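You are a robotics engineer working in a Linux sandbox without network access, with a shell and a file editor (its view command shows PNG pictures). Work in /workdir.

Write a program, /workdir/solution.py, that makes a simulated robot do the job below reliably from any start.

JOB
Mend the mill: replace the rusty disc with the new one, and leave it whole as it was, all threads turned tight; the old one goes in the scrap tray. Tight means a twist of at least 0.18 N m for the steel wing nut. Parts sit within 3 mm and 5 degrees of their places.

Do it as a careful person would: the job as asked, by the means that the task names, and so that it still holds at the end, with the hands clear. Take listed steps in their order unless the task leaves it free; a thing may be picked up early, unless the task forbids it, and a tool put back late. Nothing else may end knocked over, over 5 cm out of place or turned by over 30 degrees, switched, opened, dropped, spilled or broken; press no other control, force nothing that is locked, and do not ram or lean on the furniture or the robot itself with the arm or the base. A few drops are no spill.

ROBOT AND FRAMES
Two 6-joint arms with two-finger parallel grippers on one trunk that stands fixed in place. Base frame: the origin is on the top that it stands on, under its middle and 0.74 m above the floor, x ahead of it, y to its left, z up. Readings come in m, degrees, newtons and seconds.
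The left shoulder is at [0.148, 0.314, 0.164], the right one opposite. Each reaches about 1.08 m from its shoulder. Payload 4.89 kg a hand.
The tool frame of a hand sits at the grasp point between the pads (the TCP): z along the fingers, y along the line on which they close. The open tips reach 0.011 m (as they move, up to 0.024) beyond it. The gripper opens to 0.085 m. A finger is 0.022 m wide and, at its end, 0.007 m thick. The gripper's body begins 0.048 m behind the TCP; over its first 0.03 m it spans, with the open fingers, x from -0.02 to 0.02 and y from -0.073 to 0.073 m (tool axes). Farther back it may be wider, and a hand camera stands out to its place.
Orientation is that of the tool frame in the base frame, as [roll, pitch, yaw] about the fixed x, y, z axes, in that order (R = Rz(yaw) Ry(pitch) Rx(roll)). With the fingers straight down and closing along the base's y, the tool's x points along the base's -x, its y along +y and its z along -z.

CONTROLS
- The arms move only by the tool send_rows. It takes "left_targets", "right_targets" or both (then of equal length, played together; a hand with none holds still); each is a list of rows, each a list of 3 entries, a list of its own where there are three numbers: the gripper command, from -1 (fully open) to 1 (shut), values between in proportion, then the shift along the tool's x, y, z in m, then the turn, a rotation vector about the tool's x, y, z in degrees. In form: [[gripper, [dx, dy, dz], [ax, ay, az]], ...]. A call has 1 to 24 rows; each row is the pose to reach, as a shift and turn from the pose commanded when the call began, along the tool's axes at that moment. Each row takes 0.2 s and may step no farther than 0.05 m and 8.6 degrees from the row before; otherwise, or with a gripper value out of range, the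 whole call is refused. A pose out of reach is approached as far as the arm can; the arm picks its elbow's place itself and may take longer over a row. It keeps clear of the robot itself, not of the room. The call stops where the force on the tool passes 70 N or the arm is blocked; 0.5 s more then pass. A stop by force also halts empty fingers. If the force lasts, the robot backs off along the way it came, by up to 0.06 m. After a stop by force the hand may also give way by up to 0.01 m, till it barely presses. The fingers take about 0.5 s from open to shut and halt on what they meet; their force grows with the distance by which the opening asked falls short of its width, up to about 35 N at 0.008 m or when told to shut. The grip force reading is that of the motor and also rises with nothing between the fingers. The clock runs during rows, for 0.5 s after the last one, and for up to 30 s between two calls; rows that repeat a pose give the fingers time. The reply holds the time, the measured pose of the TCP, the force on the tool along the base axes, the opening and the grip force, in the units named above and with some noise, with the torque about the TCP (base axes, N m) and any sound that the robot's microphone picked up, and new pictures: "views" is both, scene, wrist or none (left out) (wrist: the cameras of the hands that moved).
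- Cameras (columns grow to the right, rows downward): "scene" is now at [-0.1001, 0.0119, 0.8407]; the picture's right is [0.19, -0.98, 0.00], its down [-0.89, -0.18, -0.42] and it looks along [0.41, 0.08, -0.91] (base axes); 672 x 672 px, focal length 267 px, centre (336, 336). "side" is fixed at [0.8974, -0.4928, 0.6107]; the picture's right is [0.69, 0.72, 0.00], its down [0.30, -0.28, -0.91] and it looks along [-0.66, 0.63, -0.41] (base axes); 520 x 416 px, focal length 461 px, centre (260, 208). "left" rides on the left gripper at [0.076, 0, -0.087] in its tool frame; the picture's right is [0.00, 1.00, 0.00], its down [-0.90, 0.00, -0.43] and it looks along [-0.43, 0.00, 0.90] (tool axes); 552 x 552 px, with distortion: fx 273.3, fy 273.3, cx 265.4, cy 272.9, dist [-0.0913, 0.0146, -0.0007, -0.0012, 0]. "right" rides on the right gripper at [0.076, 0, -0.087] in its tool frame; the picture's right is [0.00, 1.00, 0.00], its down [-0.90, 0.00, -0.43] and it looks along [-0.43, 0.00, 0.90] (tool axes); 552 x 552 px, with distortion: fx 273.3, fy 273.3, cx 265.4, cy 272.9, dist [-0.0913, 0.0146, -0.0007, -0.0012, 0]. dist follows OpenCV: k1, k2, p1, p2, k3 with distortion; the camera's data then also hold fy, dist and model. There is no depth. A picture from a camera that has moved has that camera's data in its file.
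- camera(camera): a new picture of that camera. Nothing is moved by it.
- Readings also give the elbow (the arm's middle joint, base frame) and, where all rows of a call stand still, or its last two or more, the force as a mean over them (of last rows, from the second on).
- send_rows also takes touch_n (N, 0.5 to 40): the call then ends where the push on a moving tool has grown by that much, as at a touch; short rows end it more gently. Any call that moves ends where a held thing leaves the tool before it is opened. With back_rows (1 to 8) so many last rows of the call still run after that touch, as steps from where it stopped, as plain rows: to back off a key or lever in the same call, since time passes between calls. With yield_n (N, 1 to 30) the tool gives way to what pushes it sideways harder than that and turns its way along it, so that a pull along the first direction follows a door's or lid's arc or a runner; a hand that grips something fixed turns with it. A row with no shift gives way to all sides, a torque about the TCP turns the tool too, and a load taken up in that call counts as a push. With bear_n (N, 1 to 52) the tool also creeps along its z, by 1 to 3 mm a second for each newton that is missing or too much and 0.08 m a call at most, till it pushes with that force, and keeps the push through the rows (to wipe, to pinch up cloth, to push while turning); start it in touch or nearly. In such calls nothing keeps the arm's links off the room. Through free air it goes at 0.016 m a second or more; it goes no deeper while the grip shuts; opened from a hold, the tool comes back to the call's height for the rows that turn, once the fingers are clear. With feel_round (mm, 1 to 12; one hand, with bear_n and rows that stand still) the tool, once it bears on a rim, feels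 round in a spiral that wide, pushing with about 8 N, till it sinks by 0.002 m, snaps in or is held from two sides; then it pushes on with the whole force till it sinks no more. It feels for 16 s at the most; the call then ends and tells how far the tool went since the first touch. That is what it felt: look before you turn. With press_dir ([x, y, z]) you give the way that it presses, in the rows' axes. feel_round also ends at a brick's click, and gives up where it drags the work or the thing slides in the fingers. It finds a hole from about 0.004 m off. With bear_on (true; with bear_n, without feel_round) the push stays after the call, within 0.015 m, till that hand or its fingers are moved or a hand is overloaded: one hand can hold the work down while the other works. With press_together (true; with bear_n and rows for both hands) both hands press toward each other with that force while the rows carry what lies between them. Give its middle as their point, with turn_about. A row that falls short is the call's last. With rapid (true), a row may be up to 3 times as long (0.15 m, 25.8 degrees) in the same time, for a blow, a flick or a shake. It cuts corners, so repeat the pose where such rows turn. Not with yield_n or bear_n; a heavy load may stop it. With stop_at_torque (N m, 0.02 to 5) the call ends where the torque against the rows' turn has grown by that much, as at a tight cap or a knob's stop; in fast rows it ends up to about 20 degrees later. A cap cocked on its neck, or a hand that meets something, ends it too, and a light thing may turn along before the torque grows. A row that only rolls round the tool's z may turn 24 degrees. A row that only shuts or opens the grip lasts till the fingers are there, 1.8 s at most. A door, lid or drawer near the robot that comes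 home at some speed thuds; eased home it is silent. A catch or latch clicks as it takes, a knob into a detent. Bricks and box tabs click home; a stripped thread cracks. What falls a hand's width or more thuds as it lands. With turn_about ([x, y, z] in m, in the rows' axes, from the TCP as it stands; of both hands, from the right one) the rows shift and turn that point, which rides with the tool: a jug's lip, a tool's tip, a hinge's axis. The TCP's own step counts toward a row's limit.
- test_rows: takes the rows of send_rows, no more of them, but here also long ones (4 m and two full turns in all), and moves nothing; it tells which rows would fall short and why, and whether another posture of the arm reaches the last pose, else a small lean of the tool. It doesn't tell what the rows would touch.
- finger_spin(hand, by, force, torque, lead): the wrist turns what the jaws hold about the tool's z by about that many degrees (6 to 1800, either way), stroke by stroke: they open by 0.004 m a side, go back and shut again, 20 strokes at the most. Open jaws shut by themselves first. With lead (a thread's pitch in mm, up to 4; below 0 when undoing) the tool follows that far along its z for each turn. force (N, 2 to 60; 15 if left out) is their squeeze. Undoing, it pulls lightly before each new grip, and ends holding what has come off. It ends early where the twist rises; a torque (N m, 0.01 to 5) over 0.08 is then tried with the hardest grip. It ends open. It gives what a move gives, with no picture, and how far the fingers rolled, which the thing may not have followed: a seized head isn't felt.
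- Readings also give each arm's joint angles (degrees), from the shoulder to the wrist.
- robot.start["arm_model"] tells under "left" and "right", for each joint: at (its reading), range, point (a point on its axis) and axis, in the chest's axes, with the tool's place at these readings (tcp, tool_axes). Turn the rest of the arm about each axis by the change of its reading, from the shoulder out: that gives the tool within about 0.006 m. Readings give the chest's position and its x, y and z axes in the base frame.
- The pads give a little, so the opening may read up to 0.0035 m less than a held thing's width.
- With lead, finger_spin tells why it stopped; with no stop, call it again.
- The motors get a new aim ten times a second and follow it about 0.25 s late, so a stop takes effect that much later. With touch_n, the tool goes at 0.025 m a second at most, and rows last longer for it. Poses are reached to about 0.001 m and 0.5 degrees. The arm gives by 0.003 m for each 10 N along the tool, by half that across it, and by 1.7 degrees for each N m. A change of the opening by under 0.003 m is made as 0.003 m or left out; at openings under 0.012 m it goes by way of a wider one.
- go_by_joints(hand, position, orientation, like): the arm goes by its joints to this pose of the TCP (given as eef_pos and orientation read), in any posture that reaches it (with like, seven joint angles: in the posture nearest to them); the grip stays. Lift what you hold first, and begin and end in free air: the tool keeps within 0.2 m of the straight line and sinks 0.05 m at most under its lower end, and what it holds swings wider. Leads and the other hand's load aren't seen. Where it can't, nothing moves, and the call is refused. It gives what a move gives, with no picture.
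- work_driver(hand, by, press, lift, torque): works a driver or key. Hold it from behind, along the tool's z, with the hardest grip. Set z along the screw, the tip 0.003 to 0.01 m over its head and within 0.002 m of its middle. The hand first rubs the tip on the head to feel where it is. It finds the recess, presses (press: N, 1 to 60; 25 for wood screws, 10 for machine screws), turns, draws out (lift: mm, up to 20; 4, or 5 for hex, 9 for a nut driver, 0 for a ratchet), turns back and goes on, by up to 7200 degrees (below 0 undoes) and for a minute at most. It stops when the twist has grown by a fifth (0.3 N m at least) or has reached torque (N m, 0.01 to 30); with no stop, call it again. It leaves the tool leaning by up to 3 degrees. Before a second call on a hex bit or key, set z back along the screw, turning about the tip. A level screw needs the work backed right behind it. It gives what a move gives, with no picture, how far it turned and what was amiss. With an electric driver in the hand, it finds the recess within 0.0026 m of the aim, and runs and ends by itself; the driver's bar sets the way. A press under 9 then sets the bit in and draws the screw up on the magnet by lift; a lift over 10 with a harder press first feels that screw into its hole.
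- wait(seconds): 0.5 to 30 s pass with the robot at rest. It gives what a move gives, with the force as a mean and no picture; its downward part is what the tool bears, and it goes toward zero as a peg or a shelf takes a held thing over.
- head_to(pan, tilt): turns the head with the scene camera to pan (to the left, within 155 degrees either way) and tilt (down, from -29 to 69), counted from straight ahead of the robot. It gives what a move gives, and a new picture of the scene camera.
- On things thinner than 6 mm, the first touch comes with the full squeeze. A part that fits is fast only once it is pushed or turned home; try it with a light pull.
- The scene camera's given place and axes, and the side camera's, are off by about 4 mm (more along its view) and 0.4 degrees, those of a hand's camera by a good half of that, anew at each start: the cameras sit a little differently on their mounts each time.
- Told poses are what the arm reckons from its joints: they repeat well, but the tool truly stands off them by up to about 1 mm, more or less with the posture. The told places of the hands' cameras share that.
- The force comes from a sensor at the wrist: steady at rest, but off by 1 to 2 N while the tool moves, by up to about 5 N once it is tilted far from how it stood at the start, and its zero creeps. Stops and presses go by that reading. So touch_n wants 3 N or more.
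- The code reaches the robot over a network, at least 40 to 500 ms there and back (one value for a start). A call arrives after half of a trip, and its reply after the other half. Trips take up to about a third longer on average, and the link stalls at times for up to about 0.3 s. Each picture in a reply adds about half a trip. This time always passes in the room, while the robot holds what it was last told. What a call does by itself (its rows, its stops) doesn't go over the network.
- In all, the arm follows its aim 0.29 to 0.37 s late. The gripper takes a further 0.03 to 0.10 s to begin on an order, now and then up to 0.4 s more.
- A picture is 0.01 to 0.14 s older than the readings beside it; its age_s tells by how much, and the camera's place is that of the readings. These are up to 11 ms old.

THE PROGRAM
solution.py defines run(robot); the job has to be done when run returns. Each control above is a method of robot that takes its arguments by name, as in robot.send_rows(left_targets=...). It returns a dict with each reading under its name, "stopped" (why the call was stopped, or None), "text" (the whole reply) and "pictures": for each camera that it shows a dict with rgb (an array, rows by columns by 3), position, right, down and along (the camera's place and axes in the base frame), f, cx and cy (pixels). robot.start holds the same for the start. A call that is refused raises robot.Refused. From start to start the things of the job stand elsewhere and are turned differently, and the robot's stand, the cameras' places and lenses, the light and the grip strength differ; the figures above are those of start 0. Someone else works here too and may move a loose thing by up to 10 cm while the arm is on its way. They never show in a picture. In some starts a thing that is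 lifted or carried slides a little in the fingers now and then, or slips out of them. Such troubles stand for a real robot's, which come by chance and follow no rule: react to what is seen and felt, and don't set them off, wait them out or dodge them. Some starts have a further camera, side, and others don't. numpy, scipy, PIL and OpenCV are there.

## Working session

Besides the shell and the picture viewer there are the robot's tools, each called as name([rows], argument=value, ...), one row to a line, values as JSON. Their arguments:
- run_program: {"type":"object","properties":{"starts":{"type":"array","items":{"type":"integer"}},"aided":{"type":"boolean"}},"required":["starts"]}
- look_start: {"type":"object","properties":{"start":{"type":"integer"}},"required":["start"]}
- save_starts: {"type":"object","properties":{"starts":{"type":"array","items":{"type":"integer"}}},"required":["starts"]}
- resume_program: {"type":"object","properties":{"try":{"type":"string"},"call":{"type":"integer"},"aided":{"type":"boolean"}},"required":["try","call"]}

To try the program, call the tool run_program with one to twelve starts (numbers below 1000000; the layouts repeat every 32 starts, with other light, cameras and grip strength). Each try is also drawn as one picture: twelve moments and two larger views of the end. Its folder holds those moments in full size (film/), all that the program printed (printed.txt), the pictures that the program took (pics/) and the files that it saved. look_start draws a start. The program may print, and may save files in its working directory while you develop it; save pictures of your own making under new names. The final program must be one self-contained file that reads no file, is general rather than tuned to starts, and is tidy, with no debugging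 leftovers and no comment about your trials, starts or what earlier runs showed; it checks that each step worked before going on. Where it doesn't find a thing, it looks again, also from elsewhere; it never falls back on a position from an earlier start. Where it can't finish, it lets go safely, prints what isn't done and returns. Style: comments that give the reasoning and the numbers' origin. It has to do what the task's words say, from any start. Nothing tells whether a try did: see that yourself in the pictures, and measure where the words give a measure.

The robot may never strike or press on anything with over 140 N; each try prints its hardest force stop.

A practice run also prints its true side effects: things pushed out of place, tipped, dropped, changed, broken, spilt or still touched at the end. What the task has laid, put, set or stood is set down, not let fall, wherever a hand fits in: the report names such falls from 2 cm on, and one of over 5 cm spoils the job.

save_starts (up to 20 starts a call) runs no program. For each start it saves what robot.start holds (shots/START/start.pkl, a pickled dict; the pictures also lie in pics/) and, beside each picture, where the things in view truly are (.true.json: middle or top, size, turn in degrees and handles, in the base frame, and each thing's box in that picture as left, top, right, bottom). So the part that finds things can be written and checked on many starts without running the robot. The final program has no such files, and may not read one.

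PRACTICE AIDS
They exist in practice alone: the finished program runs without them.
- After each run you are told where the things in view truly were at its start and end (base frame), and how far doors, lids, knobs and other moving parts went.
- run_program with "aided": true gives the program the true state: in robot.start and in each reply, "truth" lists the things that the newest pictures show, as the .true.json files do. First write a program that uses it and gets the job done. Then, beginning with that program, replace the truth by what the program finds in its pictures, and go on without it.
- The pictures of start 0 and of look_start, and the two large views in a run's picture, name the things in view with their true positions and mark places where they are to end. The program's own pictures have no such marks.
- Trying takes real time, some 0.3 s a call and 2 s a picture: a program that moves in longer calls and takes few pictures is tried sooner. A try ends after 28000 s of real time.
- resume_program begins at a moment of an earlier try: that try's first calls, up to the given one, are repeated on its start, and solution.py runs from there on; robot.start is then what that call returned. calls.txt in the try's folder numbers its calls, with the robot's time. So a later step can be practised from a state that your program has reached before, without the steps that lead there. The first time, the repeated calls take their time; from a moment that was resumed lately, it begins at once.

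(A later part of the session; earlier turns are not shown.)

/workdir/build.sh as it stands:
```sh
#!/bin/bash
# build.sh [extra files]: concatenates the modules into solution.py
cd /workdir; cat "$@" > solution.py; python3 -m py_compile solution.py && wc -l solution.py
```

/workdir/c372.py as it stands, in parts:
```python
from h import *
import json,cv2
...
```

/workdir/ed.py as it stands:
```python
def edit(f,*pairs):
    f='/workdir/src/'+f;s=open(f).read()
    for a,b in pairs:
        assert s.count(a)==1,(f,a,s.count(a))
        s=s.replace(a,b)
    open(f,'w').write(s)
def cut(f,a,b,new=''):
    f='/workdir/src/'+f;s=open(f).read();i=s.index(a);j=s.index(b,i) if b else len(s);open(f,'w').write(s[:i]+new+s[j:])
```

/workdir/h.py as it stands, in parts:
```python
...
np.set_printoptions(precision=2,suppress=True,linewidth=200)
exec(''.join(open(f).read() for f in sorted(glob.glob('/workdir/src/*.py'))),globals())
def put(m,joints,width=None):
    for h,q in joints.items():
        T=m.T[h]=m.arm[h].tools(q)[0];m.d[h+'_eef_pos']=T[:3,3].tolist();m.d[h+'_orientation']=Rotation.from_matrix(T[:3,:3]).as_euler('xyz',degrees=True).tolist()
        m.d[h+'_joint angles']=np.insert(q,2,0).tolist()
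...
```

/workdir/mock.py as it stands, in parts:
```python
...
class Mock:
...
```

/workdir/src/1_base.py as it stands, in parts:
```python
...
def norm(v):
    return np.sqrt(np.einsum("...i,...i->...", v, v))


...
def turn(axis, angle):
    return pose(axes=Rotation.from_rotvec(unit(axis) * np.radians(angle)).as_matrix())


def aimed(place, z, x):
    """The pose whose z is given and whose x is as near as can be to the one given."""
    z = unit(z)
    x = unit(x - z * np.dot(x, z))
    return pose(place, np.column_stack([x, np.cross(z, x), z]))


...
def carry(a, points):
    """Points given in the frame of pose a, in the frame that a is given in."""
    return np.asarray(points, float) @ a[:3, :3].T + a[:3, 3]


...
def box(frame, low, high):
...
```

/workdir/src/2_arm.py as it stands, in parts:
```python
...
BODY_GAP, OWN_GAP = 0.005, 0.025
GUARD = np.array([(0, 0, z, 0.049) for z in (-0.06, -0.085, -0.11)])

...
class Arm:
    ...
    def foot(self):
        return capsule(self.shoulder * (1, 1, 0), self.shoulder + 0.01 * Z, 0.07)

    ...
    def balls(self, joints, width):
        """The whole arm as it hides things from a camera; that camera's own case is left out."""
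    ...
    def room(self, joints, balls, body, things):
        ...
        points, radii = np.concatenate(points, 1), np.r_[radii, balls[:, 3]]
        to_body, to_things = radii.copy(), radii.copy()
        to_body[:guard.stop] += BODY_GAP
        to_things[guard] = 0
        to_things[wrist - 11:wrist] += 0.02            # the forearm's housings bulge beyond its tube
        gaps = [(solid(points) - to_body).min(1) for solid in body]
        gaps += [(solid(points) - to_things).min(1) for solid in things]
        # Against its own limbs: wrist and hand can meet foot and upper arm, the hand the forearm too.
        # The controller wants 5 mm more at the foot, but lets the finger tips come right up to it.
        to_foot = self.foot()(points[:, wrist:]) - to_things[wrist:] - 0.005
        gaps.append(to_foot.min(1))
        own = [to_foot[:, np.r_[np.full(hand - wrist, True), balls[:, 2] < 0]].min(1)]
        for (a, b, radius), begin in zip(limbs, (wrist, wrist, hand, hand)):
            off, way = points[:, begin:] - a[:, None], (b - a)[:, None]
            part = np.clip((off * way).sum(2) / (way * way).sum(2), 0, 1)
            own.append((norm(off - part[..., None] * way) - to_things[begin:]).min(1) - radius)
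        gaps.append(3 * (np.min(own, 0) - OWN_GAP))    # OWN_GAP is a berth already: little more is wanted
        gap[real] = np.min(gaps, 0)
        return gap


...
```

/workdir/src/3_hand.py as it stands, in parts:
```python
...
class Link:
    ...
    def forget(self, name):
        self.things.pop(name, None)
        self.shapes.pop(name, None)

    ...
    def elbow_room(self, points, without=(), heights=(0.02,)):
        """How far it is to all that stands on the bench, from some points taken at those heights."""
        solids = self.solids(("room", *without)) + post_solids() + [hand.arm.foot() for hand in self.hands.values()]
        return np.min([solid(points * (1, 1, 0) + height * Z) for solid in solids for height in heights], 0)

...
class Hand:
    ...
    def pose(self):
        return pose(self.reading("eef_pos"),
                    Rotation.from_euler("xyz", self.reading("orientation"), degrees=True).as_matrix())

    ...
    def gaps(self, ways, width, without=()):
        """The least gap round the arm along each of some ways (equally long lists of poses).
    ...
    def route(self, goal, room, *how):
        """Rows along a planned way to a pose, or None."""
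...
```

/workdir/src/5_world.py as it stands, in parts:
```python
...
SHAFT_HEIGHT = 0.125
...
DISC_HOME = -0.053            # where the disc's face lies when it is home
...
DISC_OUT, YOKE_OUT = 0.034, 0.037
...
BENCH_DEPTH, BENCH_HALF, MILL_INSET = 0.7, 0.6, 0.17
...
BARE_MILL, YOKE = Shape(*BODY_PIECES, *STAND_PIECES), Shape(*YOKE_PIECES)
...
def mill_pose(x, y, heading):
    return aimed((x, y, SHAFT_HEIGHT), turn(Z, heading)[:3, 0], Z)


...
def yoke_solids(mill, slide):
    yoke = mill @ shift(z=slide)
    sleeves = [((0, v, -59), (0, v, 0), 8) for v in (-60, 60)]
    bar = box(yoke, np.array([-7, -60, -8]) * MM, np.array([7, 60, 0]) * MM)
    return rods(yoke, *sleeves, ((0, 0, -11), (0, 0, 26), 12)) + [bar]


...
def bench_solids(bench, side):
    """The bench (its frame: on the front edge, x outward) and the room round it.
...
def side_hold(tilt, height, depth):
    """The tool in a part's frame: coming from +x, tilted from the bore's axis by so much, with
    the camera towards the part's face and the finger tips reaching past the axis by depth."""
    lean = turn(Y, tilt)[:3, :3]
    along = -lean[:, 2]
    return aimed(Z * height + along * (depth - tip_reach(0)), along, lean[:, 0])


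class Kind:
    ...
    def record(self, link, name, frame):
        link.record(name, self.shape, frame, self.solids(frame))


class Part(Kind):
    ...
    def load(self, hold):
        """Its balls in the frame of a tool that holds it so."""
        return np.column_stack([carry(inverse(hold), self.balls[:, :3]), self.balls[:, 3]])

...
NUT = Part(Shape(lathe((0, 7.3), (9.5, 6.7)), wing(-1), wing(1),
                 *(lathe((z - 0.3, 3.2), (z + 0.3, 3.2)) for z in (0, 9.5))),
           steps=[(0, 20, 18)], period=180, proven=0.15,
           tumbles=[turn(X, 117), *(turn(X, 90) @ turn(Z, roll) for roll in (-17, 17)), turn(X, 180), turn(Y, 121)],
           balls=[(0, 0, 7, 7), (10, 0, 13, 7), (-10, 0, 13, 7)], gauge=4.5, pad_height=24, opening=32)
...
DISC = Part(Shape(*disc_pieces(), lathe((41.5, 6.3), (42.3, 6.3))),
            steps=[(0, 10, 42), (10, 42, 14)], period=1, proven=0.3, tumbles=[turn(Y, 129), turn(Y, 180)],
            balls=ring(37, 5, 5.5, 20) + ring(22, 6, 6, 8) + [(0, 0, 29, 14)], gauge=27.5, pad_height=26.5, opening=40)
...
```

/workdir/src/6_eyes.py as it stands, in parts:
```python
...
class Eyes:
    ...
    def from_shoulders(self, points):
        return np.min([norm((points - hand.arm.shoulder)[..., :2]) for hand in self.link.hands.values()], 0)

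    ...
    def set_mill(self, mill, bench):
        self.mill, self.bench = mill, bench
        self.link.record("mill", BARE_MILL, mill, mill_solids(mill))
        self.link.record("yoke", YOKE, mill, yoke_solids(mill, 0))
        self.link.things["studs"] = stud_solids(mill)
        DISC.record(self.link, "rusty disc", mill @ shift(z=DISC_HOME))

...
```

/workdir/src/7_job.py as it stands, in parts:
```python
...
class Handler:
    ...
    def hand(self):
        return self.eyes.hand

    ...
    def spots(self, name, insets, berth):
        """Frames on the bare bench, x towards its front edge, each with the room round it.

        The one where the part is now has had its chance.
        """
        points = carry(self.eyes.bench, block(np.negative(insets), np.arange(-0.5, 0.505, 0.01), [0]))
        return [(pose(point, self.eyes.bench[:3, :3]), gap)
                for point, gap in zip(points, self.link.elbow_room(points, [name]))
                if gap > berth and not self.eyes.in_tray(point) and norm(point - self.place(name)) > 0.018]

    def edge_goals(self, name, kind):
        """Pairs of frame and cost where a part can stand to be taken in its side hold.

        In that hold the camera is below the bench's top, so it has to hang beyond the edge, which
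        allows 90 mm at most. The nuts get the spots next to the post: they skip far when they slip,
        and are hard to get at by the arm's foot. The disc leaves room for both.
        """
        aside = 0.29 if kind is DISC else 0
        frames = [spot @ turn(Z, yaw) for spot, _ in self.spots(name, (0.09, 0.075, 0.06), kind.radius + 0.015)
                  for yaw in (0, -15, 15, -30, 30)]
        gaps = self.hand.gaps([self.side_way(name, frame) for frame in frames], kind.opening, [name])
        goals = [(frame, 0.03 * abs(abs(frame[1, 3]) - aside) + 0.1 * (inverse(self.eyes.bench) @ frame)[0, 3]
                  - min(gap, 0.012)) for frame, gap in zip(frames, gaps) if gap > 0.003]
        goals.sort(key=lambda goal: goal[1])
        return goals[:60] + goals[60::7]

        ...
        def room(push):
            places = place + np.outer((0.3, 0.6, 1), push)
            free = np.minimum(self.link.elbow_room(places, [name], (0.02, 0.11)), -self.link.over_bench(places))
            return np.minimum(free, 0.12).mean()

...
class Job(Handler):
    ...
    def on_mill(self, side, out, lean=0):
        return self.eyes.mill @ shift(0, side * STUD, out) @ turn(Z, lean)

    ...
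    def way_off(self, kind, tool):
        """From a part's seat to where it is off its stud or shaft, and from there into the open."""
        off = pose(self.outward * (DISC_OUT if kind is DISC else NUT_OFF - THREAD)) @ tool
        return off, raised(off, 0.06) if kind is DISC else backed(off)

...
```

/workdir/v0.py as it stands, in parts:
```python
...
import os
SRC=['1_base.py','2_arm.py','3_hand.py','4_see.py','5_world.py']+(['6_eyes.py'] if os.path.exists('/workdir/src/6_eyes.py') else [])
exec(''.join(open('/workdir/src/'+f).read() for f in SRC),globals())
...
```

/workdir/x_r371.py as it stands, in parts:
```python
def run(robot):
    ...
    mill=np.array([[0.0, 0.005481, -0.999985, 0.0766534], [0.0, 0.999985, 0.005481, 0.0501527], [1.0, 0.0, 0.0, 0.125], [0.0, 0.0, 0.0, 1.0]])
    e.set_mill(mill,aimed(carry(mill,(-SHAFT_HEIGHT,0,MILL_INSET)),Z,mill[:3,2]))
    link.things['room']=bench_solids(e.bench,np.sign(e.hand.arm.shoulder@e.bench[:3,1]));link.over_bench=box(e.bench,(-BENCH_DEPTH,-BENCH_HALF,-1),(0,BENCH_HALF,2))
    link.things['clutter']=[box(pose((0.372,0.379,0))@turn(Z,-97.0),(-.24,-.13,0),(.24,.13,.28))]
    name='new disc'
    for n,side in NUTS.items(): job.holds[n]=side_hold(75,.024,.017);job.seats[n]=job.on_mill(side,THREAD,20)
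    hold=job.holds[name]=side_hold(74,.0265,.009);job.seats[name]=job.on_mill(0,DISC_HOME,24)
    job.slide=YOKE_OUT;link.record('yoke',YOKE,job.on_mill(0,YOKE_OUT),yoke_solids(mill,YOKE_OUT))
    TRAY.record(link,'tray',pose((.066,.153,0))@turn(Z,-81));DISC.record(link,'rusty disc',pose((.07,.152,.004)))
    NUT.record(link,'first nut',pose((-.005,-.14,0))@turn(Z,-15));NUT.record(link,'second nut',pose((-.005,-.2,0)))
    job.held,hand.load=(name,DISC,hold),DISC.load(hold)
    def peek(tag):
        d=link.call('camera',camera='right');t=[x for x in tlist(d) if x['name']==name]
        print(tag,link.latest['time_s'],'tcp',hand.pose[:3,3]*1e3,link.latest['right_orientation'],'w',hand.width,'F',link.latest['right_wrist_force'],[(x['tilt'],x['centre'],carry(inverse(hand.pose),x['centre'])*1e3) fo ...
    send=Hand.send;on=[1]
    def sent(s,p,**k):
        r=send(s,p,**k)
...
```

View /tmp/s.png

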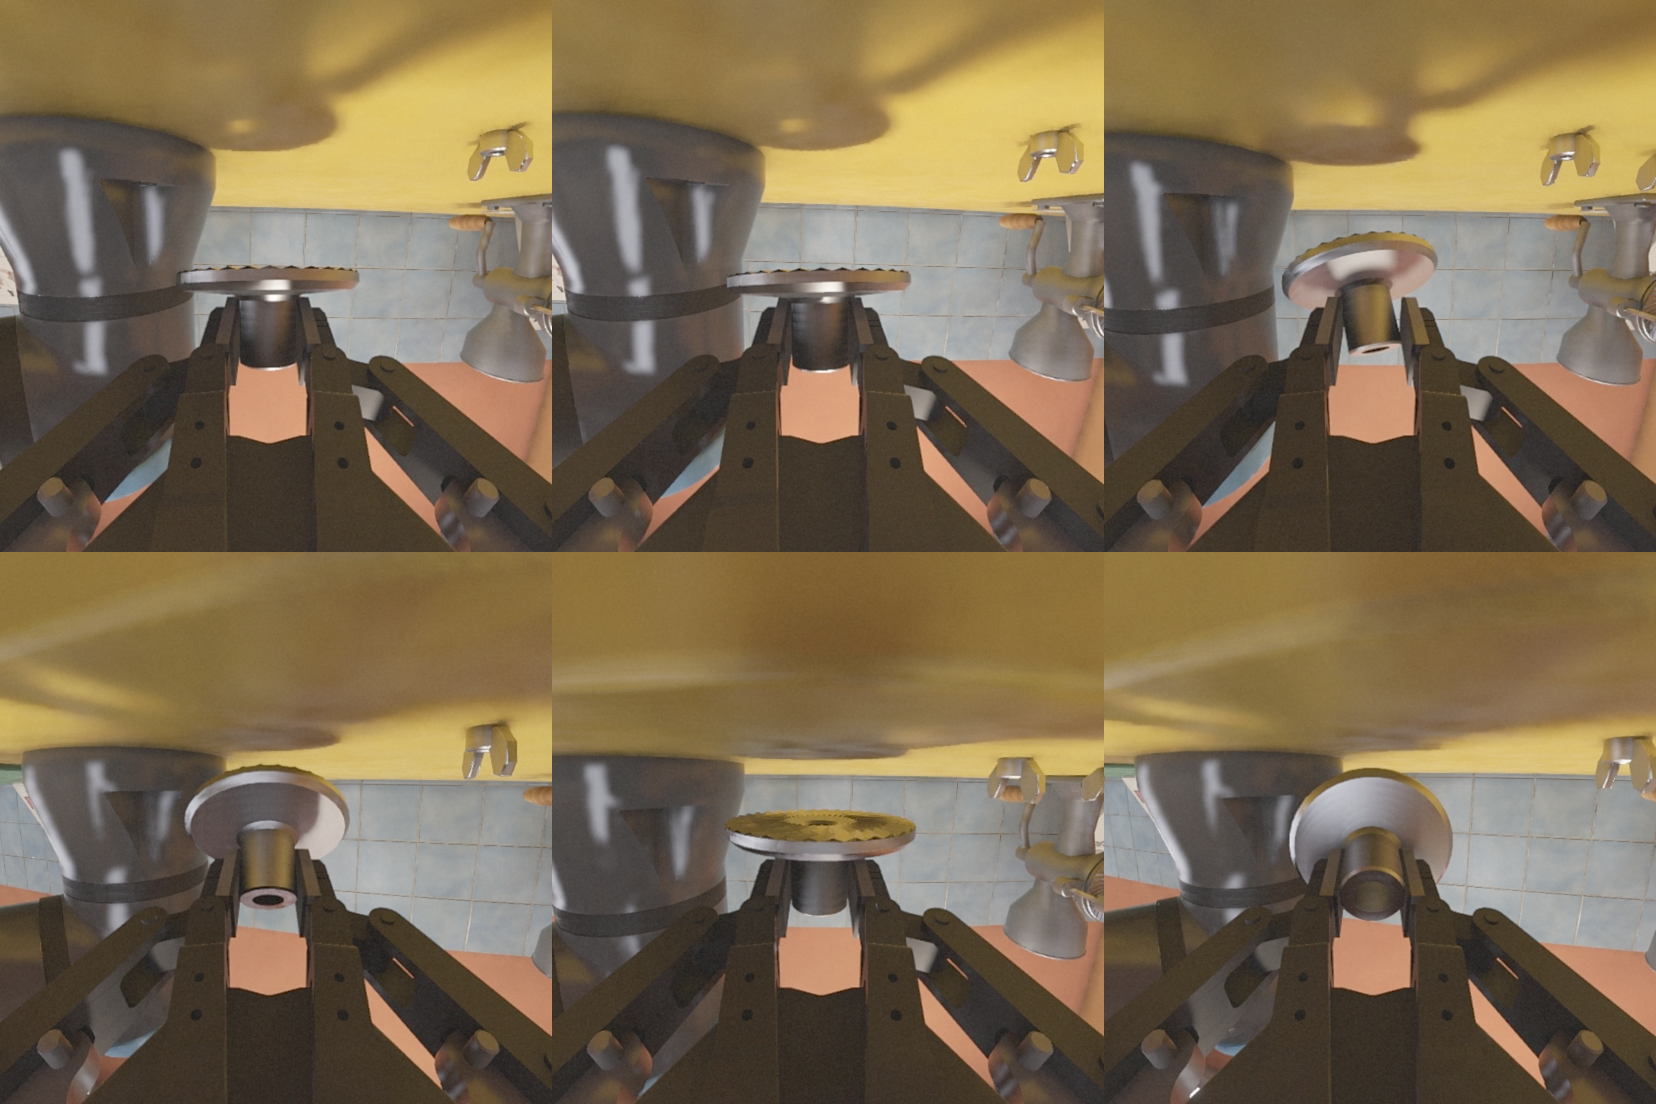

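```bash
cd /workdir && cat > /tmp/e.py <<'EOF'
from ed import *
edit('2_arm.py',
('''        # The controller wants 5 mm more at the foot, but lets the finger tips come right up to it.
        to_foot = self.foot()(points[:, wrist:]) - to_things[wrist:] - 0.005
        gaps.append(to_foot.min(1))
        own = [to_foot[:, np.r_[np.full(hand - wrist, True), balls[:, 2] < 0]].min(1)]
''','''        # The foot wants 5 mm more; only finger tips and loads down by the bench can come right up to it.
        to_foot = self.foot()(points[:, wrist:]) - to_things[wrist:] - 0.005
        gaps.append(to_foot.min(1))
        low = np.r_[np.full(hand - wrist, False), balls[:, 2] >= 0] & (points[:, wrist:, 2] < 0.03)
        own = [np.where(low, 1, to_foot).min(1)]
'''),
('''GUARD = np.array(''','''FOOT_BULGE = 0.095            # how far from a foot's axis it is felt at mid height, which is more than it looks
GUARD = np.array('''))
edit('7_job.py',
('''        return [(pose(point, self.eyes.bench[:3, :3]), gap)
                for point, gap in zip(points, self.link.elbow_room(points, [name]))
''','''        gaps = np.minimum(self.link.elbow_room(points, [name]), self.eyes.from_shoulders(points) - FOOT_BULGE)
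        return [(pose(point, self.eyes.bench[:3, :3]), gap) for point, gap in zip(points, gaps)
'''),
('aside = 0.29 if kind','aside = 0.28 if kind'))
EOF
PYTHONPATH=. python3 /tmp/e.py; (timeout 280 python3 m.py 19 0 2 > /tmp/m1.txt 2>&1 & timeout 280 python3 m.py 16 17 5 > /tmp/m2.txt 2>&1; wait); cat /tmp/m1.txt /tmp/m2.txt; grep -h "left the tool" runs/052_start{272,257,193,200,211}/log.txt | cut -c1-140
```

```text
19 0.05 t 608 cpu 58 handle:75,20,17|15 handle:79,-40,7|2 handle:74,24,9|3 set:(-0.00 -0.28),0|18 set:(-0.00 -0.14),0|11 turn:0|7 set:(-0.00 -0.20),0|13 turn:-10|5 slide:-1,85,-15|7 set:(0.07 0.15),20|13 slide:-1,85,-15|7 turn:-20|4 tighten:5,10,-6|10 turn:15|7 tighten:40,10,-6|10
0 0.1 t 582 cpu 17 handle:75,0,17|15 handle:75,0,17|15 handle:66,0,13|6 set:(0.20 -0.28),0|18 set:(0.20 0.00),0|12 turn:0|7 set:(0.20 0.06),0|11 turn:-15|7 slide:-1,75,0|6 set:(0.14 -0.12),10|14 slide:-1,75,0|6 turn:0|7 tighten:10,10,-6|10 turn:15|7 tighten:40,10,-6|10
2 -0.1 t 583 cpu 25 handle:79,-20,7|10 handle:75,0,17|15 handle:66,0,13|6 set:(-0.00 -0.28),0|18 set:(-0.00 -0.13),0|14 turn:-5|7 set:(-0.00 -0.19),0|12 turn:-15|7 slide:-1,75,0|6 set:(0.17 0.08),10|13 slide:-1,75,0|6 turn:0|7 tighten:10,10,-6|10 turn:5|2 tighten:25,10,-6|9
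16 0.1 t 610 cpu 60 handle:75,10,17|15 handle:83,25,7|5 handle:72,16,13|5 set:(-0.00 -0.28),0|18 set:(-0.00 -0.14),0|11 turn:0|7 set:(-0.00 -0.20),0|12 turn:-5|2 slide:-1,85,-15|7 set:(0.09 0.21),20|1 slide:-1,85,-15|7 turn:5|7 tighten:15,85,6|10 turn:15|7 tighten:25,85,6|10
17 -0.05 t 603 cpu 35 handle:83,40,7|6 handle:75,0,17|15 handle:66,-4,13|6 set:(-0.00 -0.28),0|18 set:(-0.00 -0.17),0|12 turn:20|4 set:(-0.03 -0.12),0|9 turn:-15|7 slide:-1,75,0|6 set:(0.04 0.15),10|10 slide:-1,75,0|6 turn:0|7 tighten:10,85,6|10 turn:10|5 tighten:20,85,6|10
5 0.0 t 601 cpu 35 handle:75,30,17|15 handle:75,-15,17|15 handle:74,-20,13|3 set:(-0.00 -0.28),0|18 set:(-0.00 -0.14),0|11 turn:0|7 set:(-0.00 -0.20),0|12 turn:-15|7 slide:-1,75,0|6 set:(0.07 0.19),20|19 slide:-1,75,0|6 turn:0|7 tighten:10,85,6|10 turn:15|7 tighten:25,85,6|10
    #126 250.0 stopped in row 4: the held thing left the tool  [  -9.6 -136.7   60. ] [-0.2, 0.1, 0.7] 0.0
    #342 668.7 stopped in row 17: the held thing left the tool  [ 54.4  36.  182.2] [0.3, -0.4, -0.3] 0.0
    #129 280.6 stopped in row 17: the held thing left the tool ['heard: thud'] [  23.5 -152.   119.1] [0.6, 2.6, -0.8] 0.0
    #378 838.8 stopped in row 9: the held thing left the tool  [   1.6 -159.9   62.1] [0.1, 0.8, -0.6] 0.0
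    #421 928.2 stopped in row 15: the held thing left the tool ['heard: thud'] [  86.7 -184.6  140.4] [-0.5, 2.8, -1.5] 0.0
```

```bash
cd /workdir && cat > c373.py <<'EOF'
from h import *
import sys
m=mock.Mock(19,globals());job=Job(m);e=job.eyes;link=job.link;hand=e.hand=link.hands['right'];hand.opening=0
mill=mill_pose(.076,.05,180);e.set_mill(mill,aimed(carry(mill,(-SHAFT_HEIGHT,0,MILL_INSET)),Z,mill[:3,2]))
link.things['room']=bench_solids(e.bench,np.sign(e.hand.arm.shoulder@e.bench[:3,1]));link.over_bench=box(e.bench,(-BENCH_DEPTH,-BENCH_HALF,-1),(0,BENCH_HALF,2))
put(m,{'left':np.array([90,0,30,120,125,90.])});link.latest=m.d;link.forget('rusty disc')
link.record('yoke',YOKE,job.on_mill(0,YOKE_OUT),yoke_solids(mill,YOKE_OUT))
for n,y in(('a',-.14),('b',-.2)): NUT.record(link,n,pose((-.005,y,0)))
hold=side_hold(74,.0265,.009);load=DISC.load(hold);clear=job.way_off(DISC,job.on_mill(0,DISC_HOME,24)@hold)[1]
for y in(-.28,-.29):
  for yaw in(180,165,195):
    hand.aim=pose((-.005,y,.03))@turn(Z,yaw)@hold
    rows=hand.route(clear,hand.room(.026,load),0,link.peril)
    if rows is None: print(y,yaw,None);continue
    P=np.array([carry(r,load[:,:3]) for r in rows]);R=norm((P-hand.arm.shoulder)[...,:2])-load[:,3]
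    print(y,yaw,len(rows),'least rim radius %.0f'%(1e3*R.min()),'at',P.reshape(-1,3)[R.argmin()]*1e3)
EOF
python3 c373.py; echo old; mkdir -p /tmp/cur && cp src/*.py /tmp/cur/ && sed "s#/workdir/src/#/workdir/old/src_053/#" h.py > h_old.py && sed 's/from h import/from h_old import/' c373.py > /tmp/c373o.py && PYTHONPATH=. python3 /tmp/c373o.py; ./build.sh src/*.py x_log.py x_r371.py
```

```text
-0.28 180 42 least rim radius 114 at [   6.65 -313.71   43.69]
-0.28 165 51 least rim radius 104 at [  28.   -315.52   60.06]
-0.28 195 39 least rim radius 113 at [  15.85 -310.16   43.2 ]
-0.29 180 39 least rim radius 105 at [   6.22 -323.88   41.81]
-0.29 165 42 least rim radius 105 at [   7.85 -322.51   41.68]
-0.29 195 40 least rim radius 104 at [  15.29 -320.32   41.08]
old
2243 solution.py
Traceback (most recent call last):
  File "/tmp/c373o.py", line 1, in <module>
    from h_old import *
  File "/workdir/h_old.py", line 2, in <module>
    import sys,time,glob,types,numpy as np,mock,sh2,vis
  File "/workdir/sh2.py", line 1, in <module>
    import pickle,glob,sys,numpy as np,cv2,vis
ModuleNotFoundError: No module named 'cv2'
```

resume_program(try="053_start371", call=246, aided=true)

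```text
start 371: the program ran to its end; ended at 605 s after 82 calls; force stops 0; side effects: none; picture: runs/057_start371/film.png
truly, at the start (base frame, m): new disc middle [0.024, -0.115, 0.021], turned 107.0 degrees; mill yoke middle [0.092, 0.05, 0.124], turned 180.0 degrees; steel wing nut middle [0.066, -0.01, 0.125], turned 177.0 degrees; steel wing nut middle [0.066, 0.11, 0.125], turned 177.0 degrees; rusty disc middle [0.108, 0.05, 0.124], turned 0.0 degrees; nix scrap top [0.066, 0.153, 0.004], turned -81.0 degrees; leaflet middle [0.372, 0.379, 0.133], turned -97.0 degrees
truly, at the end (base frame, m): new disc middle [0.108, 0.05, 0.124], turned -90.0 degrees; mill yoke middle [0.057, 0.05, 0.124], turned 180.0 degrees; steel wing nut middle [-0.005, -0.2, 0.01], turned 180.0 degrees; steel wing nut middle [-0.005, -0.14, 0.01], turned -15.0 degrees; rusty disc middle [0.07, 0.152, 0.025], turned 120.0 degrees; nix scrap top [0.066, 0.153, 0.004], turned -81.0 degrees; scrap tray middle [0.066, 0.153, 0.015], turned -81.0 degrees; hand mill crank middle [0.315, 0.049, 0.053], turned to 0.0 degrees (shut 0.0, open 360.0); leaflet middle [0.372, 0.379, 0.133], turned -97.0 degrees
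truly, parts that move: hand mill crank turns from 0 (shut) to 360 (open) degrees: 0 at the start, 0 to 0 on the way, 0 at the end
cp [ -20.  -279.7   77.4] [179.5, 74.0, 179.2] w 0.026 F [-0.9, -1.1, -2.9] [(76, [-0.009, -0.28, 0.069], array([ 5. , -0.3, 12.9]))] hold tilt 0
(14, {'touch_n': 5}, True) 503.4 tcp [ -19.7 -279.4   54.4] [179.6, 74.0, 179.3] w 0.026 F [-0.9, -0.7, -2.4] [(76, [-0.008, -0.28, 0.046], array([ 4.8, -0.6, 13.6]))] hold tilt 0
(3, {}, False) 528.5 tcp [  43.4 -271.5   48.6] [-180.0, -30.0, -74.6] w 0.0268 F [1.5, -0.6, -3.1] [(0, [0.044, -0.277, 0.031], array([-4.1,  0.9, 18. ]))] hold tilt 104
(2, {}, False) 529.8 tcp [  40.9 -262.6   66.3] [-180.0, -30.0, -74.6] w 0.0268 F [1.4, -1.0, -2.6] [(0, [0.042, -0.268, 0.048], array([-4.4,  0.4, 18.6]))] hold tilt 104
(9, {}, False) 533.4 tcp [  -9.8 -277.    73.8] [-179.8, -29.9, -30.3] w 0.0268 F [1.6, -0.1, -2.9] [(0, [-0.006, -0.28, 0.056], array([-4.7,  0.7, 17.8]))] hold tilt 104
(10, {'touch_n': 5}, False) 536.2 tcp [  -9.1 -277.2   44.9] [-179.9, -29.9, -30.4] w 0.0268 F [1.3, -0.8, -2.3] [(0, [-0.005, -0.28, 0.027], array([-4.6,  0.4, 18. ]))] hold tilt 104
(33, {'touch_n': 3.5}, True) 538.8 tcp [  -8.8 -277.    39.8] [-179.8, -29.8, -30.4] w 0.0264 F [1.3, -0.5, -1.2] [(0, [-0.004, -0.281, 0.021], array([-4. ,  1.1, 19.4]))] hold tilt 104
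(3, {}, False) 557.1 tcp [ -19.2 -276.1   40.8] [-179.4, 73.7, 165.1] w 0.0275 F [0.0, -1.1, -2.5] [(0, [-0.004, -0.281, 0.03], array([ 5.9, -0.6, 18.3]))] hold tilt 0
(2, {}, False) 558.4 tcp [ -19.1 -276.1   60.9] [-179.4, 73.7, 165.1] w 0.0275 F [0.0, -1.6, -2.7] [(0, [-0.004, -0.281, 0.05], array([ 6. , -0.7, 18.3]))] hold tilt 0
(51, {}, False) 574.4 tcp [ 66.1  56.4 197.8] [155.1, -14.4, 6.3] w 0.0275 F [1.8, -0.8, -2.1] [(90, [0.076, 0.049, 0.183], array([ 5.1,  0.7, 18.6]))] hold tilt 90
(1, {}, False) 575.4 tcp [ 64.9  56.1 199.9] [155.1, -14.4, 6.3] w 0.0275 F [1.5, -0.4, -2.4] [(90, [0.074, 0.049, 0.185], array([ 4.3,  0.4, 18.3]))] hold tilt 90
(12, {'touch_n': 6}, False) 578.6 tcp [ 65.1  55.6 139.8] [155.0, -14.4, 6.3] w 0.0275 F [1.6, -0.7, -2.4] [(90, [0.075, 0.049, 0.125], array([ 5.1, -0.1, 18.3]))] hold tilt 90
(26, {'touch_n': 6}, True) 583.0 tcp [ 88.4  56.6 139.9] [155.1, -14.4, 6.4] w 0.0275 F [2.1, 1.3, -2.7] [(90, [0.098, 0.049, 0.125], array([ 4.7,  0.8, 18.7]))] hold tilt 90
(3, {'bear_n': 8, 'feel_round': 4, 'press_dir': [0.9612617159258331, 6.624279788095298e-17, 0.27563736154832674]}, False) 601.6 tcp [ 99.4  59.  142.1] [155.1, -13.5, 5.8] w 0.026 F [0.1, -7.4, 1.8] [(90, [0.108, 0.051, 0.124], array([ 3.3, -0.2, 21.3]))] hold tilt 89
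True
```

```bash
cd /workdir && ./build.sh src/*.py && awk 'length>120{print FILENAME": "FNR": "length}' solution.py; cp solution.py old/final_058.py; diff old/final_053.py solution.py
```

```text
2111 solution.py
139a140
> FOOT_BULGE = 0.095            # how far from a foot's axis it is felt at mid height, which is more than it looks
311c312
<         # The controller wants 5 mm more at the foot, but lets the finger tips come right up to it.
---
>         # The foot wants 5 mm more; only finger tips and loads down by the bench can come right up to it.
314c315,316
<         own = [to_foot[:, np.r_[np.full(hand - wrist, True), balls[:, 2] < 0]].min(1)]
---
>         low = np.r_[np.full(hand - wrist, False), balls[:, 2] >= 0] & (points[:, wrist:, 2] < 0.03)
>         own = [np.where(low, 1, to_foot).min(1)]
1552,1553c1554,1555
<         return [(pose(point, self.eyes.bench[:3, :3]), gap)
<                 for point, gap in zip(points, self.link.elbow_room(points, [name]))
---
>         gaps = np.minimum(self.link.elbow_room(points, [name]), self.eyes.from_shoulders(points) - FOOT_BULGE)
>         return [(pose(point, self.eyes.bench[:3, :3]), gap) for point, gap in zip(points, gaps)
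1563c1565
<         aside = 0.29 if kind is DISC else 0
---
>         aside = 0.28 if kind is DISC else 0
1616,1619c1618,1624
<     def set_down(self, frame, tool, opening):
<         """Carry what is held to a landing and lower it until it is felt to stand."""
<         hand, (name, kind, _) = self.hand, self.held
<         hand.travel(raised(tool, 0.035))
---
>     def set_down(self, frame, tool, opening, slack=0.02):
>         """Carry what is held to a landing and lower it until it is felt to stand.
> 
>         A touch that comes early by more than the slack is taken for something in the way.
>         """
>         hand, (name, kind, _), above = self.hand, self.held, raised(tool, slack + 0.015)
>         hand.travel(above)
1622,1623c1627,1628
<         if not felt or hand.pose[2, 3] > tool[2, 3] + 0.02:
<             hand.line(raised(tool, 0.035))
---
>         if not felt or hand.pose[2, 3] > tool[2, 3] + slack:
>             hand.line(above)
1725c1730,1732
<                 self.set_down(*self.first_landing(name, kind, hold, opening, self.edge_goals(name, kind)))
---
>                 landing = self.first_landing(name, kind, hold, opening, self.edge_goals(name, kind))
>                 # A disc that has turned and slid in the fingers may hang 40 mm lower than it should.
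>                 self.set_down(*landing, slack=min(0.02 + 4 * self.link.doubt, 0.045))
```

run_program(starts=[384,388,390,393,396,400,403,404,406,409,413,414])

```text
start 384: the program ran to its end; ended at 1001 s after 525 calls; force stops 0; side effects: none; picture: runs/058_start384/film.png
truly, at the start (base frame, m): new disc middle [0.135, 0.173, 0.021], turned -25.0 degrees; mill yoke middle [0.108, 0.1, 0.124], turned 0.0 degrees; steel wing nut middle [0.134, 0.16, 0.125], turned -3.0 degrees; steel wing nut middle [0.134, 0.04, 0.125], turned -3.0 degrees; rusty disc middle [0.092, 0.1, 0.124], turned 180.0 degrees; nix scrap top [0.145, -0.12, 0.004], turned 87.0 degrees
truly, at the end (base frame, m): new disc middle [0.092, 0.1, 0.124], turned 90.0 degrees; mill yoke middle [0.107, 0.1, 0.124], turned 100.0 degrees; steel wing nut middle [0.134, 0.16, 0.125], turned -90.0 degrees; steel wing nut middle [0.134, 0.04, 0.125], turned 90.0 degrees; rusty disc middle [0.141, -0.116, 0.025], turned -31.0 degrees; nix scrap top [0.145, -0.12, 0.004], turned 87.0 degrees; hand mill crank middle [-0.115, 0.101, 0.053], turned to 0.0 degrees (shut 0.0, open 360.0); scrap tray middle [0.145, -0.12, 0.015], turned 87.0 degrees
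truly, parts that move: hand mill crank turns from 0 (shut) to 360 (open) degrees: 0 at the start, 0 to 0 on the way, 0 at the end
Trouble: a part slipped out of the fingers.
Trouble: a part slipped out of the fingers.
The mill is mended.

start 388: the program ran to its end; ended at 967 s after 426 calls; force stops 0; side effects: none; picture: runs/058_start388/film.png
truly, at the start (base frame, m): new disc middle [0.301, -0.201, 0.021], turned 93.0 degrees; mill yoke middle [0.093, -0.1, 0.124], turned -180.0 degrees; steel wing nut middle [0.066, -0.16, 0.125], turned 177.0 degrees; steel wing nut middle [0.066, -0.04, 0.125], turned 177.0 degrees; rusty disc middle [0.108, -0.1, 0.124], turned 0.0 degrees; nix scrap top [0.209, 0.169, 0.004], turned -94.0 degrees; hand mill crank middle [0.315, -0.101, 0.053], turned to 0.0 degrees (shut 0.0, open 360.0); leaflet middle [0.438, 0.241, 0.133], turned -89.0 degrees
truly, at the end (base frame, m): new disc middle [0.108, -0.1, 0.124], turned 90.0 degrees; mill yoke middle [0.093, -0.1, 0.124], turned -155.0 degrees; steel wing nut middle [0.066, -0.16, 0.125], turned 90.0 degrees; steel wing nut middle [0.066, -0.04, 0.125], turned 90.0 degrees; rusty disc middle [0.212, 0.169, 0.025], turned 160.0 degrees; nix scrap top [0.209, 0.169, 0.004], turned -94.0 degrees; hand mill crank middle [0.315, -0.101, 0.053], turned to 0.0 degrees (shut 0.0, open 360.0)
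truly, parts that move: hand mill crank turns from 0 (shut) to 360 (open) degrees: 0 at the start, 0 to 0 on the way, 0 at the end
The mill is mended.

start 390: the program ran to its end; ended at 859 s after 445 calls; force stops 0; side effects: none; picture: runs/058_start390/film.png
truly, at the start (base frame, m): new disc middle [0.093, -0.184, 0.021], turned -39.0 degrees; mill yoke middle [0.092, 0.0, 0.124], turned 180.0 degrees; steel wing nut middle [0.066, -0.06, 0.125], turned 177.0 degrees; steel wing nut middle [0.066, 0.06, 0.125], turned 177.0 degrees; rusty disc middle [0.108, 0.0, 0.124], turned 0.0 degrees; nix scrap top [0.022, 0.142, 0.004], turned -92.0 degrees; leaflet middle [0.434, 0.243, 0.133], turned -87.0 degrees; hand mill crank middle [0.315, -0.001, 0.053], turned to 0.0 degrees (shut 0.0, open 360.0)
truly, at the end (base frame, m): new disc middle [0.107, 0.0, 0.124], turned -90.0 degrees; mill yoke middle [0.093, 0.0, 0.124], turned -77.0 degrees; steel wing nut middle [0.066, -0.06, 0.125], turned 90.0 degrees; steel wing nut middle [0.066, 0.06, 0.125], turned 90.0 degrees; rusty disc middle [0.024, 0.138, 0.025], turned 156.0 degrees; nix scrap top [0.022, 0.142, 0.004], turned -92.0 degrees; hand mill crank middle [0.315, -0.001, 0.053], turned to 0.0 degrees (shut 0.0, open 360.0); scrap tray middle [0.022, 0.142, 0.015], turned -92.0 degrees
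truly, parts that move: hand mill crank turns from 0 (shut) to 360 (open) degrees: 0 at the start, 0 to 0 on the way, 0 at the end
The mill is mended.

start 393: the program ran to its end; ended at 1097 s after 568 calls; force stops 0; side effects: none; picture: runs/058_start393/film.png
truly, at the start (base frame, m): new disc middle [0.121, -0.167, 0.021], turned -50.0 degrees; mill yoke middle [0.092, 0.0, 0.124], turned 180.0 degrees; steel wing nut middle [0.066, -0.06, 0.125], turned 177.0 degrees; steel wing nut middle [0.066, 0.06, 0.125], turned 177.0 degrees; rusty disc middle [0.108, 0.0, 0.124], turned 0.0 degrees; nix scrap top [0.047, 0.234, 0.004], turned -126.0 degrees; leaflet middle [0.402, 0.261, 0.133], turned -90.0 degrees
truly, at the end (base frame, m): new disc middle [0.108, 0.0, 0.124], turned -90.0 degrees; mill yoke middle [0.093, 0.0, 0.124], turned -94.0 degrees; steel wing nut middle [0.066, -0.06, 0.125], turned 90.0 degrees; steel wing nut middle [0.066, 0.06, 0.125], turned 90.0 degrees; rusty disc middle [0.052, 0.23, 0.025], turned -178.0 degrees; nix scrap top [0.047, 0.234, 0.004], turned -126.0 degrees; hand mill crank middle [0.315, -0.001, 0.053], turned to 0.0 degrees (shut 0.0, open 360.0); scrap tray middle [0.047, 0.234, 0.015], turned -126.0 degrees
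truly, parts that move: hand mill crank turns from 0 (shut) to 360 (open) degrees: 0 at the start, 0 to 0 on the way, 0 at the end
Trouble: a part slipped out of the fingers.
Trouble: a part slipped out of the fingers.
The mill is mended.

start 396: the program ran to its end; ended at 1333 s after 626 calls; force stops 0; side effects: none; picture: runs/058_start396/film.png
truly, at the start (base frame, m): new disc middle [0.202, -0.274, 0.021], turned -171.0 degrees; mill yoke middle [0.093, -0.1, 0.124], turned -180.0 degrees; steel wing nut middle [0.066, -0.16, 0.125], turned 177.0 degrees; steel wing nut middle [0.066, -0.04, 0.125], turned 177.0 degrees; rusty disc middle [0.108, -0.1, 0.124], turned 0.0 degrees; nix scrap top [0.109, 0.156, 0.004], turned -95.0 degrees; leaflet middle [0.423, 0.138, 0.133], turned -86.0 degrees; hand mill crank middle [0.315, -0.101, 0.053], turned to 0.0 degrees (shut 0.0, open 360.0)
truly, at the end (base frame, m): new disc middle [0.107, -0.1, 0.124], turned -90.0 degrees; mill yoke middle [0.093, -0.1, 0.124], turned -102.0 degrees; steel wing nut middle [0.066, -0.16, 0.125], turned 90.0 degrees; steel wing nut middle [0.066, -0.04, 0.125], turned 90.0 degrees; rusty disc middle [0.114, 0.155, 0.025], turned 160.0 degrees; nix scrap top [0.109, 0.156, 0.004], turned -95.0 degrees; hand mill crank middle [0.315, -0.101, 0.053], turned to 0.0 degrees (shut 0.0, open 360.0); scrap tray middle [0.109, 0.156, 0.015], turned -95.0 degrees; leaflet middle [0.423, 0.138, 0.133], turned -86.0 degrees
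truly, parts that move: hand mill crank turns from 0 (shut) to 360 (open) degrees: 0 at the start, 0 to 0 on the way, 0 at the end
Trouble: a part slipped out of the fingers.
Trouble: a part slipped out of the fingers.
Trouble: a part slipped out of the fingers.
The mill is mended.

start 400: the program ran to its end; ended at 942 s after 435 calls; force stops 0; side effects: none; picture: runs/058_start400/film.png
truly, at the start (base frame, m): new disc middle [0.109, -0.128, 0.021], turned 142.0 degrees; mill yoke middle [0.092, 0.1, 0.124], turned 180.0 degrees; steel wing nut middle [0.066, 0.04, 0.125], turned 177.0 degrees; steel wing nut middle [0.066, 0.16, 0.125], turned 177.0 degrees; rusty disc middle [0.108, 0.1, 0.124], turned 0.0 degrees; nix scrap top [0.086, 0.211, 0.004], turned -114.0 degrees; leaflet middle [0.354, 0.406, 0.133], turned -82.0 degrees
truly, at the end (base frame, m): new disc middle [0.108, 0.1, 0.124], turned 90.0 degrees; mill yoke middle [0.093, 0.1, 0.124], turned -88.0 degrees; steel wing nut middle [0.066, 0.04, 0.125], turned 90.0 degrees; steel wing nut middle [0.066, 0.16, 0.125], turned 90.0 degrees; rusty disc middle [0.095, 0.207, 0.025], turned 140.0 degrees; nix scrap top [0.086, 0.211, 0.004], turned -114.0 degrees; hand mill crank middle [0.315, 0.099, 0.053], turned to 0.0 degrees (shut 0.0, open 360.0); scrap tray middle [0.086, 0.211, 0.015], turned -114.0 degrees
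truly, parts that move: hand mill crank turns from 0 (shut) to 360 (open) degrees: 0 at the start, 0 to 0 on the way, 0 at the end
The mill is mended.

start 403: the program ran to its end; ended at 944 s after 427 calls; force stops 0; side effects: none; picture: runs/058_start403/film.png
truly, at the start (base frame, m): new disc middle [0.024, -0.115, 0.021], turned 107.0 degrees; mill yoke middle [0.092, 0.05, 0.124], turned 180.0 degrees; steel wing nut middle [0.066, -0.01, 0.125], turned 177.0 degrees; steel wing nut middle [0.066, 0.11, 0.125], turned 177.0 degrees; rusty disc middle [0.108, 0.05, 0.124], turned 0.0 degrees; nix scrap top [0.066, 0.153, 0.004], turned -81.0 degrees; leaflet middle [0.372, 0.379, 0.133], turned -97.0 degrees
truly, at the end (base frame, m): new disc middle [0.108, 0.05, 0.124], turned -90.0 degrees; mill yoke middle [0.093, 0.05, 0.124], turned -77.0 degrees; steel wing nut middle [0.066, -0.01, 0.125], turned -90.0 degrees; steel wing nut middle [0.066, 0.11, 0.125], turned 90.0 degrees; rusty disc middle [0.068, 0.152, 0.025], turned 121.0 degrees; nix scrap top [0.066, 0.153, 0.004], turned -81.0 degrees; scrap tray middle [0.066, 0.153, 0.015], turned -81.0 degrees; hand mill crank middle [0.315, 0.049, 0.053], turned to 0.0 degrees (shut 0.0, open 360.0)
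truly, parts that move: hand mill crank turns from 0 (shut) to 360 (open) degrees: 0 at the start, 0 to 0 on the way, 0 at the end
The mill is mended.

start 404: the program ran to its end; ended at 860 s after 442 calls; force stops 0; side effects: none; picture: runs/058_start404/film.png
truly, at the start (base frame, m): new disc middle [0.25, -0.291, 0.021], turned -31.0 degrees; mill yoke middle [0.093, -0.05, 0.124], turned -180.0 degrees; steel wing nut middle [0.066, -0.11, 0.125], turned 177.0 degrees; steel wing nut middle [0.066, 0.01, 0.125], turned 177.0 degrees; rusty disc middle [0.108, -0.05, 0.124], turned 0.0 degrees; nix scrap top [0.133, 0.13, 0.004], turned -84.0 degrees; hand mill crank middle [0.315, -0.051, 0.053], turned to 0.0 degrees (shut 0.0, open 360.0); leaflet middle [0.448, 0.228, 0.133], turned -89.0 degrees
truly, at the end (base frame, m): new disc middle [0.108, -0.05, 0.124], turned -90.0 degrees; mill yoke middle [0.093, -0.05, 0.124], turned -110.0 degrees; steel wing nut middle [0.066, -0.11, 0.125], turned 90.0 degrees; steel wing nut middle [0.066, 0.01, 0.125], turned -90.0 degrees; rusty disc middle [0.137, 0.128, 0.025], turned 143.0 degrees; nix scrap top [0.133, 0.13, 0.004], turned -84.0 degrees; scrap tray middle [0.133, 0.13, 0.015], turned -84.0 degrees; hand mill crank middle [0.315, -0.051, 0.053], turned to 0.0 degrees (shut 0.0, open 360.0)
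truly, parts that move: hand mill crank turns from 0 (shut) to 360 (open) degrees: 0 at the start, 0 to 0 on the way, 0 at the end
The mill is mended.

start 406: the program ran to its end; ended at 865 s after 454 calls; force stops 0; side effects: none; picture: runs/058_start406/film.png
truly, at the start (base frame, m): new disc middle [0.03, -0.12, 0.021], turned -133.0 degrees; mill yoke middle [0.092, 0.0, 0.124], turned 180.0 degrees; steel wing nut middle [0.066, -0.06, 0.125], turned 177.0 degrees; steel wing nut middle [0.066, 0.06, 0.125], turned 177.0 degrees; rusty disc middle [0.108, 0.0, 0.124], turned 0.0 degrees; nix scrap top [0.127, 0.254, 0.004], turned -103.0 degrees; leaflet middle [0.368, 0.323, 0.133], turned -102.0 degrees
truly, at the end (base frame, m): new disc middle [0.108, 0.0, 0.124], turned -90.0 degrees; mill yoke middle [0.093, 0.0, 0.124], turned -82.0 degrees; steel wing nut middle [0.066, -0.06, 0.125], turned 90.0 degrees; steel wing nut middle [0.066, 0.06, 0.125], turned 90.0 degrees; rusty disc middle [0.129, 0.254, 0.025], turned -156.0 degrees; nix scrap top [0.127, 0.254, 0.004], turned -103.0 degrees; hand mill crank middle [0.315, -0.001, 0.053], turned to 0.0 degrees (shut 0.0, open 360.0)
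truly, parts that move: hand mill crank turns from 0 (shut) to 360 (open) degrees: 0 at the start, 0 to 0 on the way, 0 at the end
The mill is mended.

start 409: the program ran to its end; ended at 939 s after 448 calls; force stops 0; side effects: none; picture: runs/058_start409/film.png
truly, at the start (base frame, m): new disc middle [0.138, -0.163, 0.021], turned 173.0 degrees; mill yoke middle [0.092, 0.0, 0.124], turned 180.0 degrees; steel wing nut middle [0.066, -0.06, 0.125], turned 177.0 degrees; steel wing nut middle [0.066, 0.06, 0.125], turned 177.0 degrees; rusty disc middle [0.108, 0.0, 0.124], turned 0.0 degrees; nix scrap top [0.055, 0.181, 0.004], turned -114.0 degrees; leaflet middle [0.356, 0.352, 0.133], turned -78.0 degrees; hand mill crank middle [0.315, -0.001, 0.053], turned to 0.0 degrees (shut 0.0, open 360.0)
truly, at the end (base frame, m): new disc middle [0.108, 0.0, 0.124], turned 90.0 degrees; mill yoke middle [0.093, 0.0, 0.124], turned -83.0 degrees; steel wing nut middle [0.066, -0.06, 0.125], turned 90.0 degrees; steel wing nut middle [0.066, 0.06, 0.125], turned 90.0 degrees; rusty disc middle [0.058, 0.181, 0.025], turned 177.0 degrees; nix scrap top [0.055, 0.181, 0.004], turned -114.0 degrees; hand mill crank middle [0.315, -0.001, 0.053], turned to 0.0 degrees (shut 0.0, open 360.0); scrap tray middle [0.055, 0.181, 0.015], turned -114.0 degrees; leaflet middle [0.356, 0.352, 0.133], turned -78.0 degrees
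truly, parts that move: hand mill crank turns from 0 (shut) to 360 (open) degrees: 0 at the start, 0 to 0 on the way, 0 at the end
The mill is mended.

start 413: the program ran to its end; ended at 966 s after 441 calls; force stops 0; side effects: none; picture: runs/058_start413/film.png
truly, at the start (base frame, m): new disc middle [0.263, 0.0, 0.021], turned 139.0 degrees; mill yoke middle [0.092, 0.1, 0.124], turned 180.0 degrees; steel wing nut middle [0.066, 0.04, 0.125], turned 177.0 degrees; steel wing nut middle [0.066, 0.16, 0.125], turned 177.0 degrees; rusty disc middle [0.108, 0.1, 0.124], turned 0.0 degrees; nix scrap top [0.103, 0.268, 0.004], turned -84.0 degrees; leaflet middle [0.379, 0.365, 0.133], turned -80.0 degrees
truly, at the end (base frame, m): new disc middle [0.108, 0.1, 0.124], turned -90.0 degrees; mill yoke middle [0.093, 0.1, 0.124], turned -91.0 degrees; steel wing nut middle [0.066, 0.04, 0.125], turned 90.0 degrees; steel wing nut middle [0.066, 0.16, 0.125], turned 90.0 degrees; rusty disc middle [0.116, 0.271, 0.025], turned 170.0 degrees; nix scrap top [0.103, 0.268, 0.004], turned -84.0 degrees; scrap tray middle [0.103, 0.268, 0.015], turned -84.0 degrees; hand mill crank middle [0.315, 0.099, 0.053], turned to 0.0 degrees (shut 0.0, open 360.0)
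truly, parts that move: hand mill crank turns from 0 (shut) to 360 (open) degrees: 0 at the start, 0 to 0 on the way, 0 at the end
The mill is mended.

start 414: the program ran to its end; ended at 1011 s after 468 calls; force stops 0; side effects: none; picture: runs/058_start414/film.png
truly, at the start (base frame, m): new disc middle [0.063, -0.128, 0.021], turned -144.0 degrees; mill yoke middle [0.093, 0.0, 0.124], turned 180.0 degrees; steel wing nut middle [0.066, -0.06, 0.125], turned 177.0 degrees; steel wing nut middle [0.066, 0.06, 0.125], turned 177.0 degrees; rusty disc middle [0.108, 0.0, 0.124], turned 0.0 degrees; nix scrap top [0.072, 0.179, 0.004], turned -85.0 degrees; leaflet middle [0.375, 0.251, 0.133], turned -72.0 degrees
truly, at the end (base frame, m): new disc middle [0.107, 0.0, 0.124], turned -90.0 degrees; mill yoke middle [0.093, 0.0, 0.124], turned -74.0 degrees; steel wing nut middle [0.066, -0.06, 0.125], turned 90.0 degrees; steel wing nut middle [0.066, 0.06, 0.125], turned 90.0 degrees; rusty disc middle [0.076, 0.176, 0.025], turned 177.0 degrees; nix scrap top [0.072, 0.179, 0.004], turned -85.0 degrees; scrap tray middle [0.072, 0.179, 0.015], turned -85.0 degrees; hand mill crank middle [0.315, -0.001, 0.053], turned to 0.0 degrees (shut 0.0, open 360.0)
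truly, parts that move: hand mill crank turns from 0 (shut) to 360 (open) degrees: 0 at the start, 0 to 0 on the way, 0 at the end
Trouble: a part shifted in the fingers.
The mill is mended.
```

```bash
cd /workdir && cmp solution.py runs/058_start396/solution.py && cmp solution.py old/final_058.py && echo same; python3 -c "
import cv2,numpy as np
S=[384,388,390,393,396,400,403,404,406,409,413,414]
a=[]
for s in S:
    im=cv2.imread(f'runs/058_start{s}/film.png')[600:1000,760:1160].copy();cv2.putText(im,str(s),(5,390),0,.9,(255,255,255),2);a.append(im)
cv2.imwrite('/tmp/s.png',np.vstack([np.hstack(a[i:i+4]) for i in (0,4,8)]))"
```

```text
same
```

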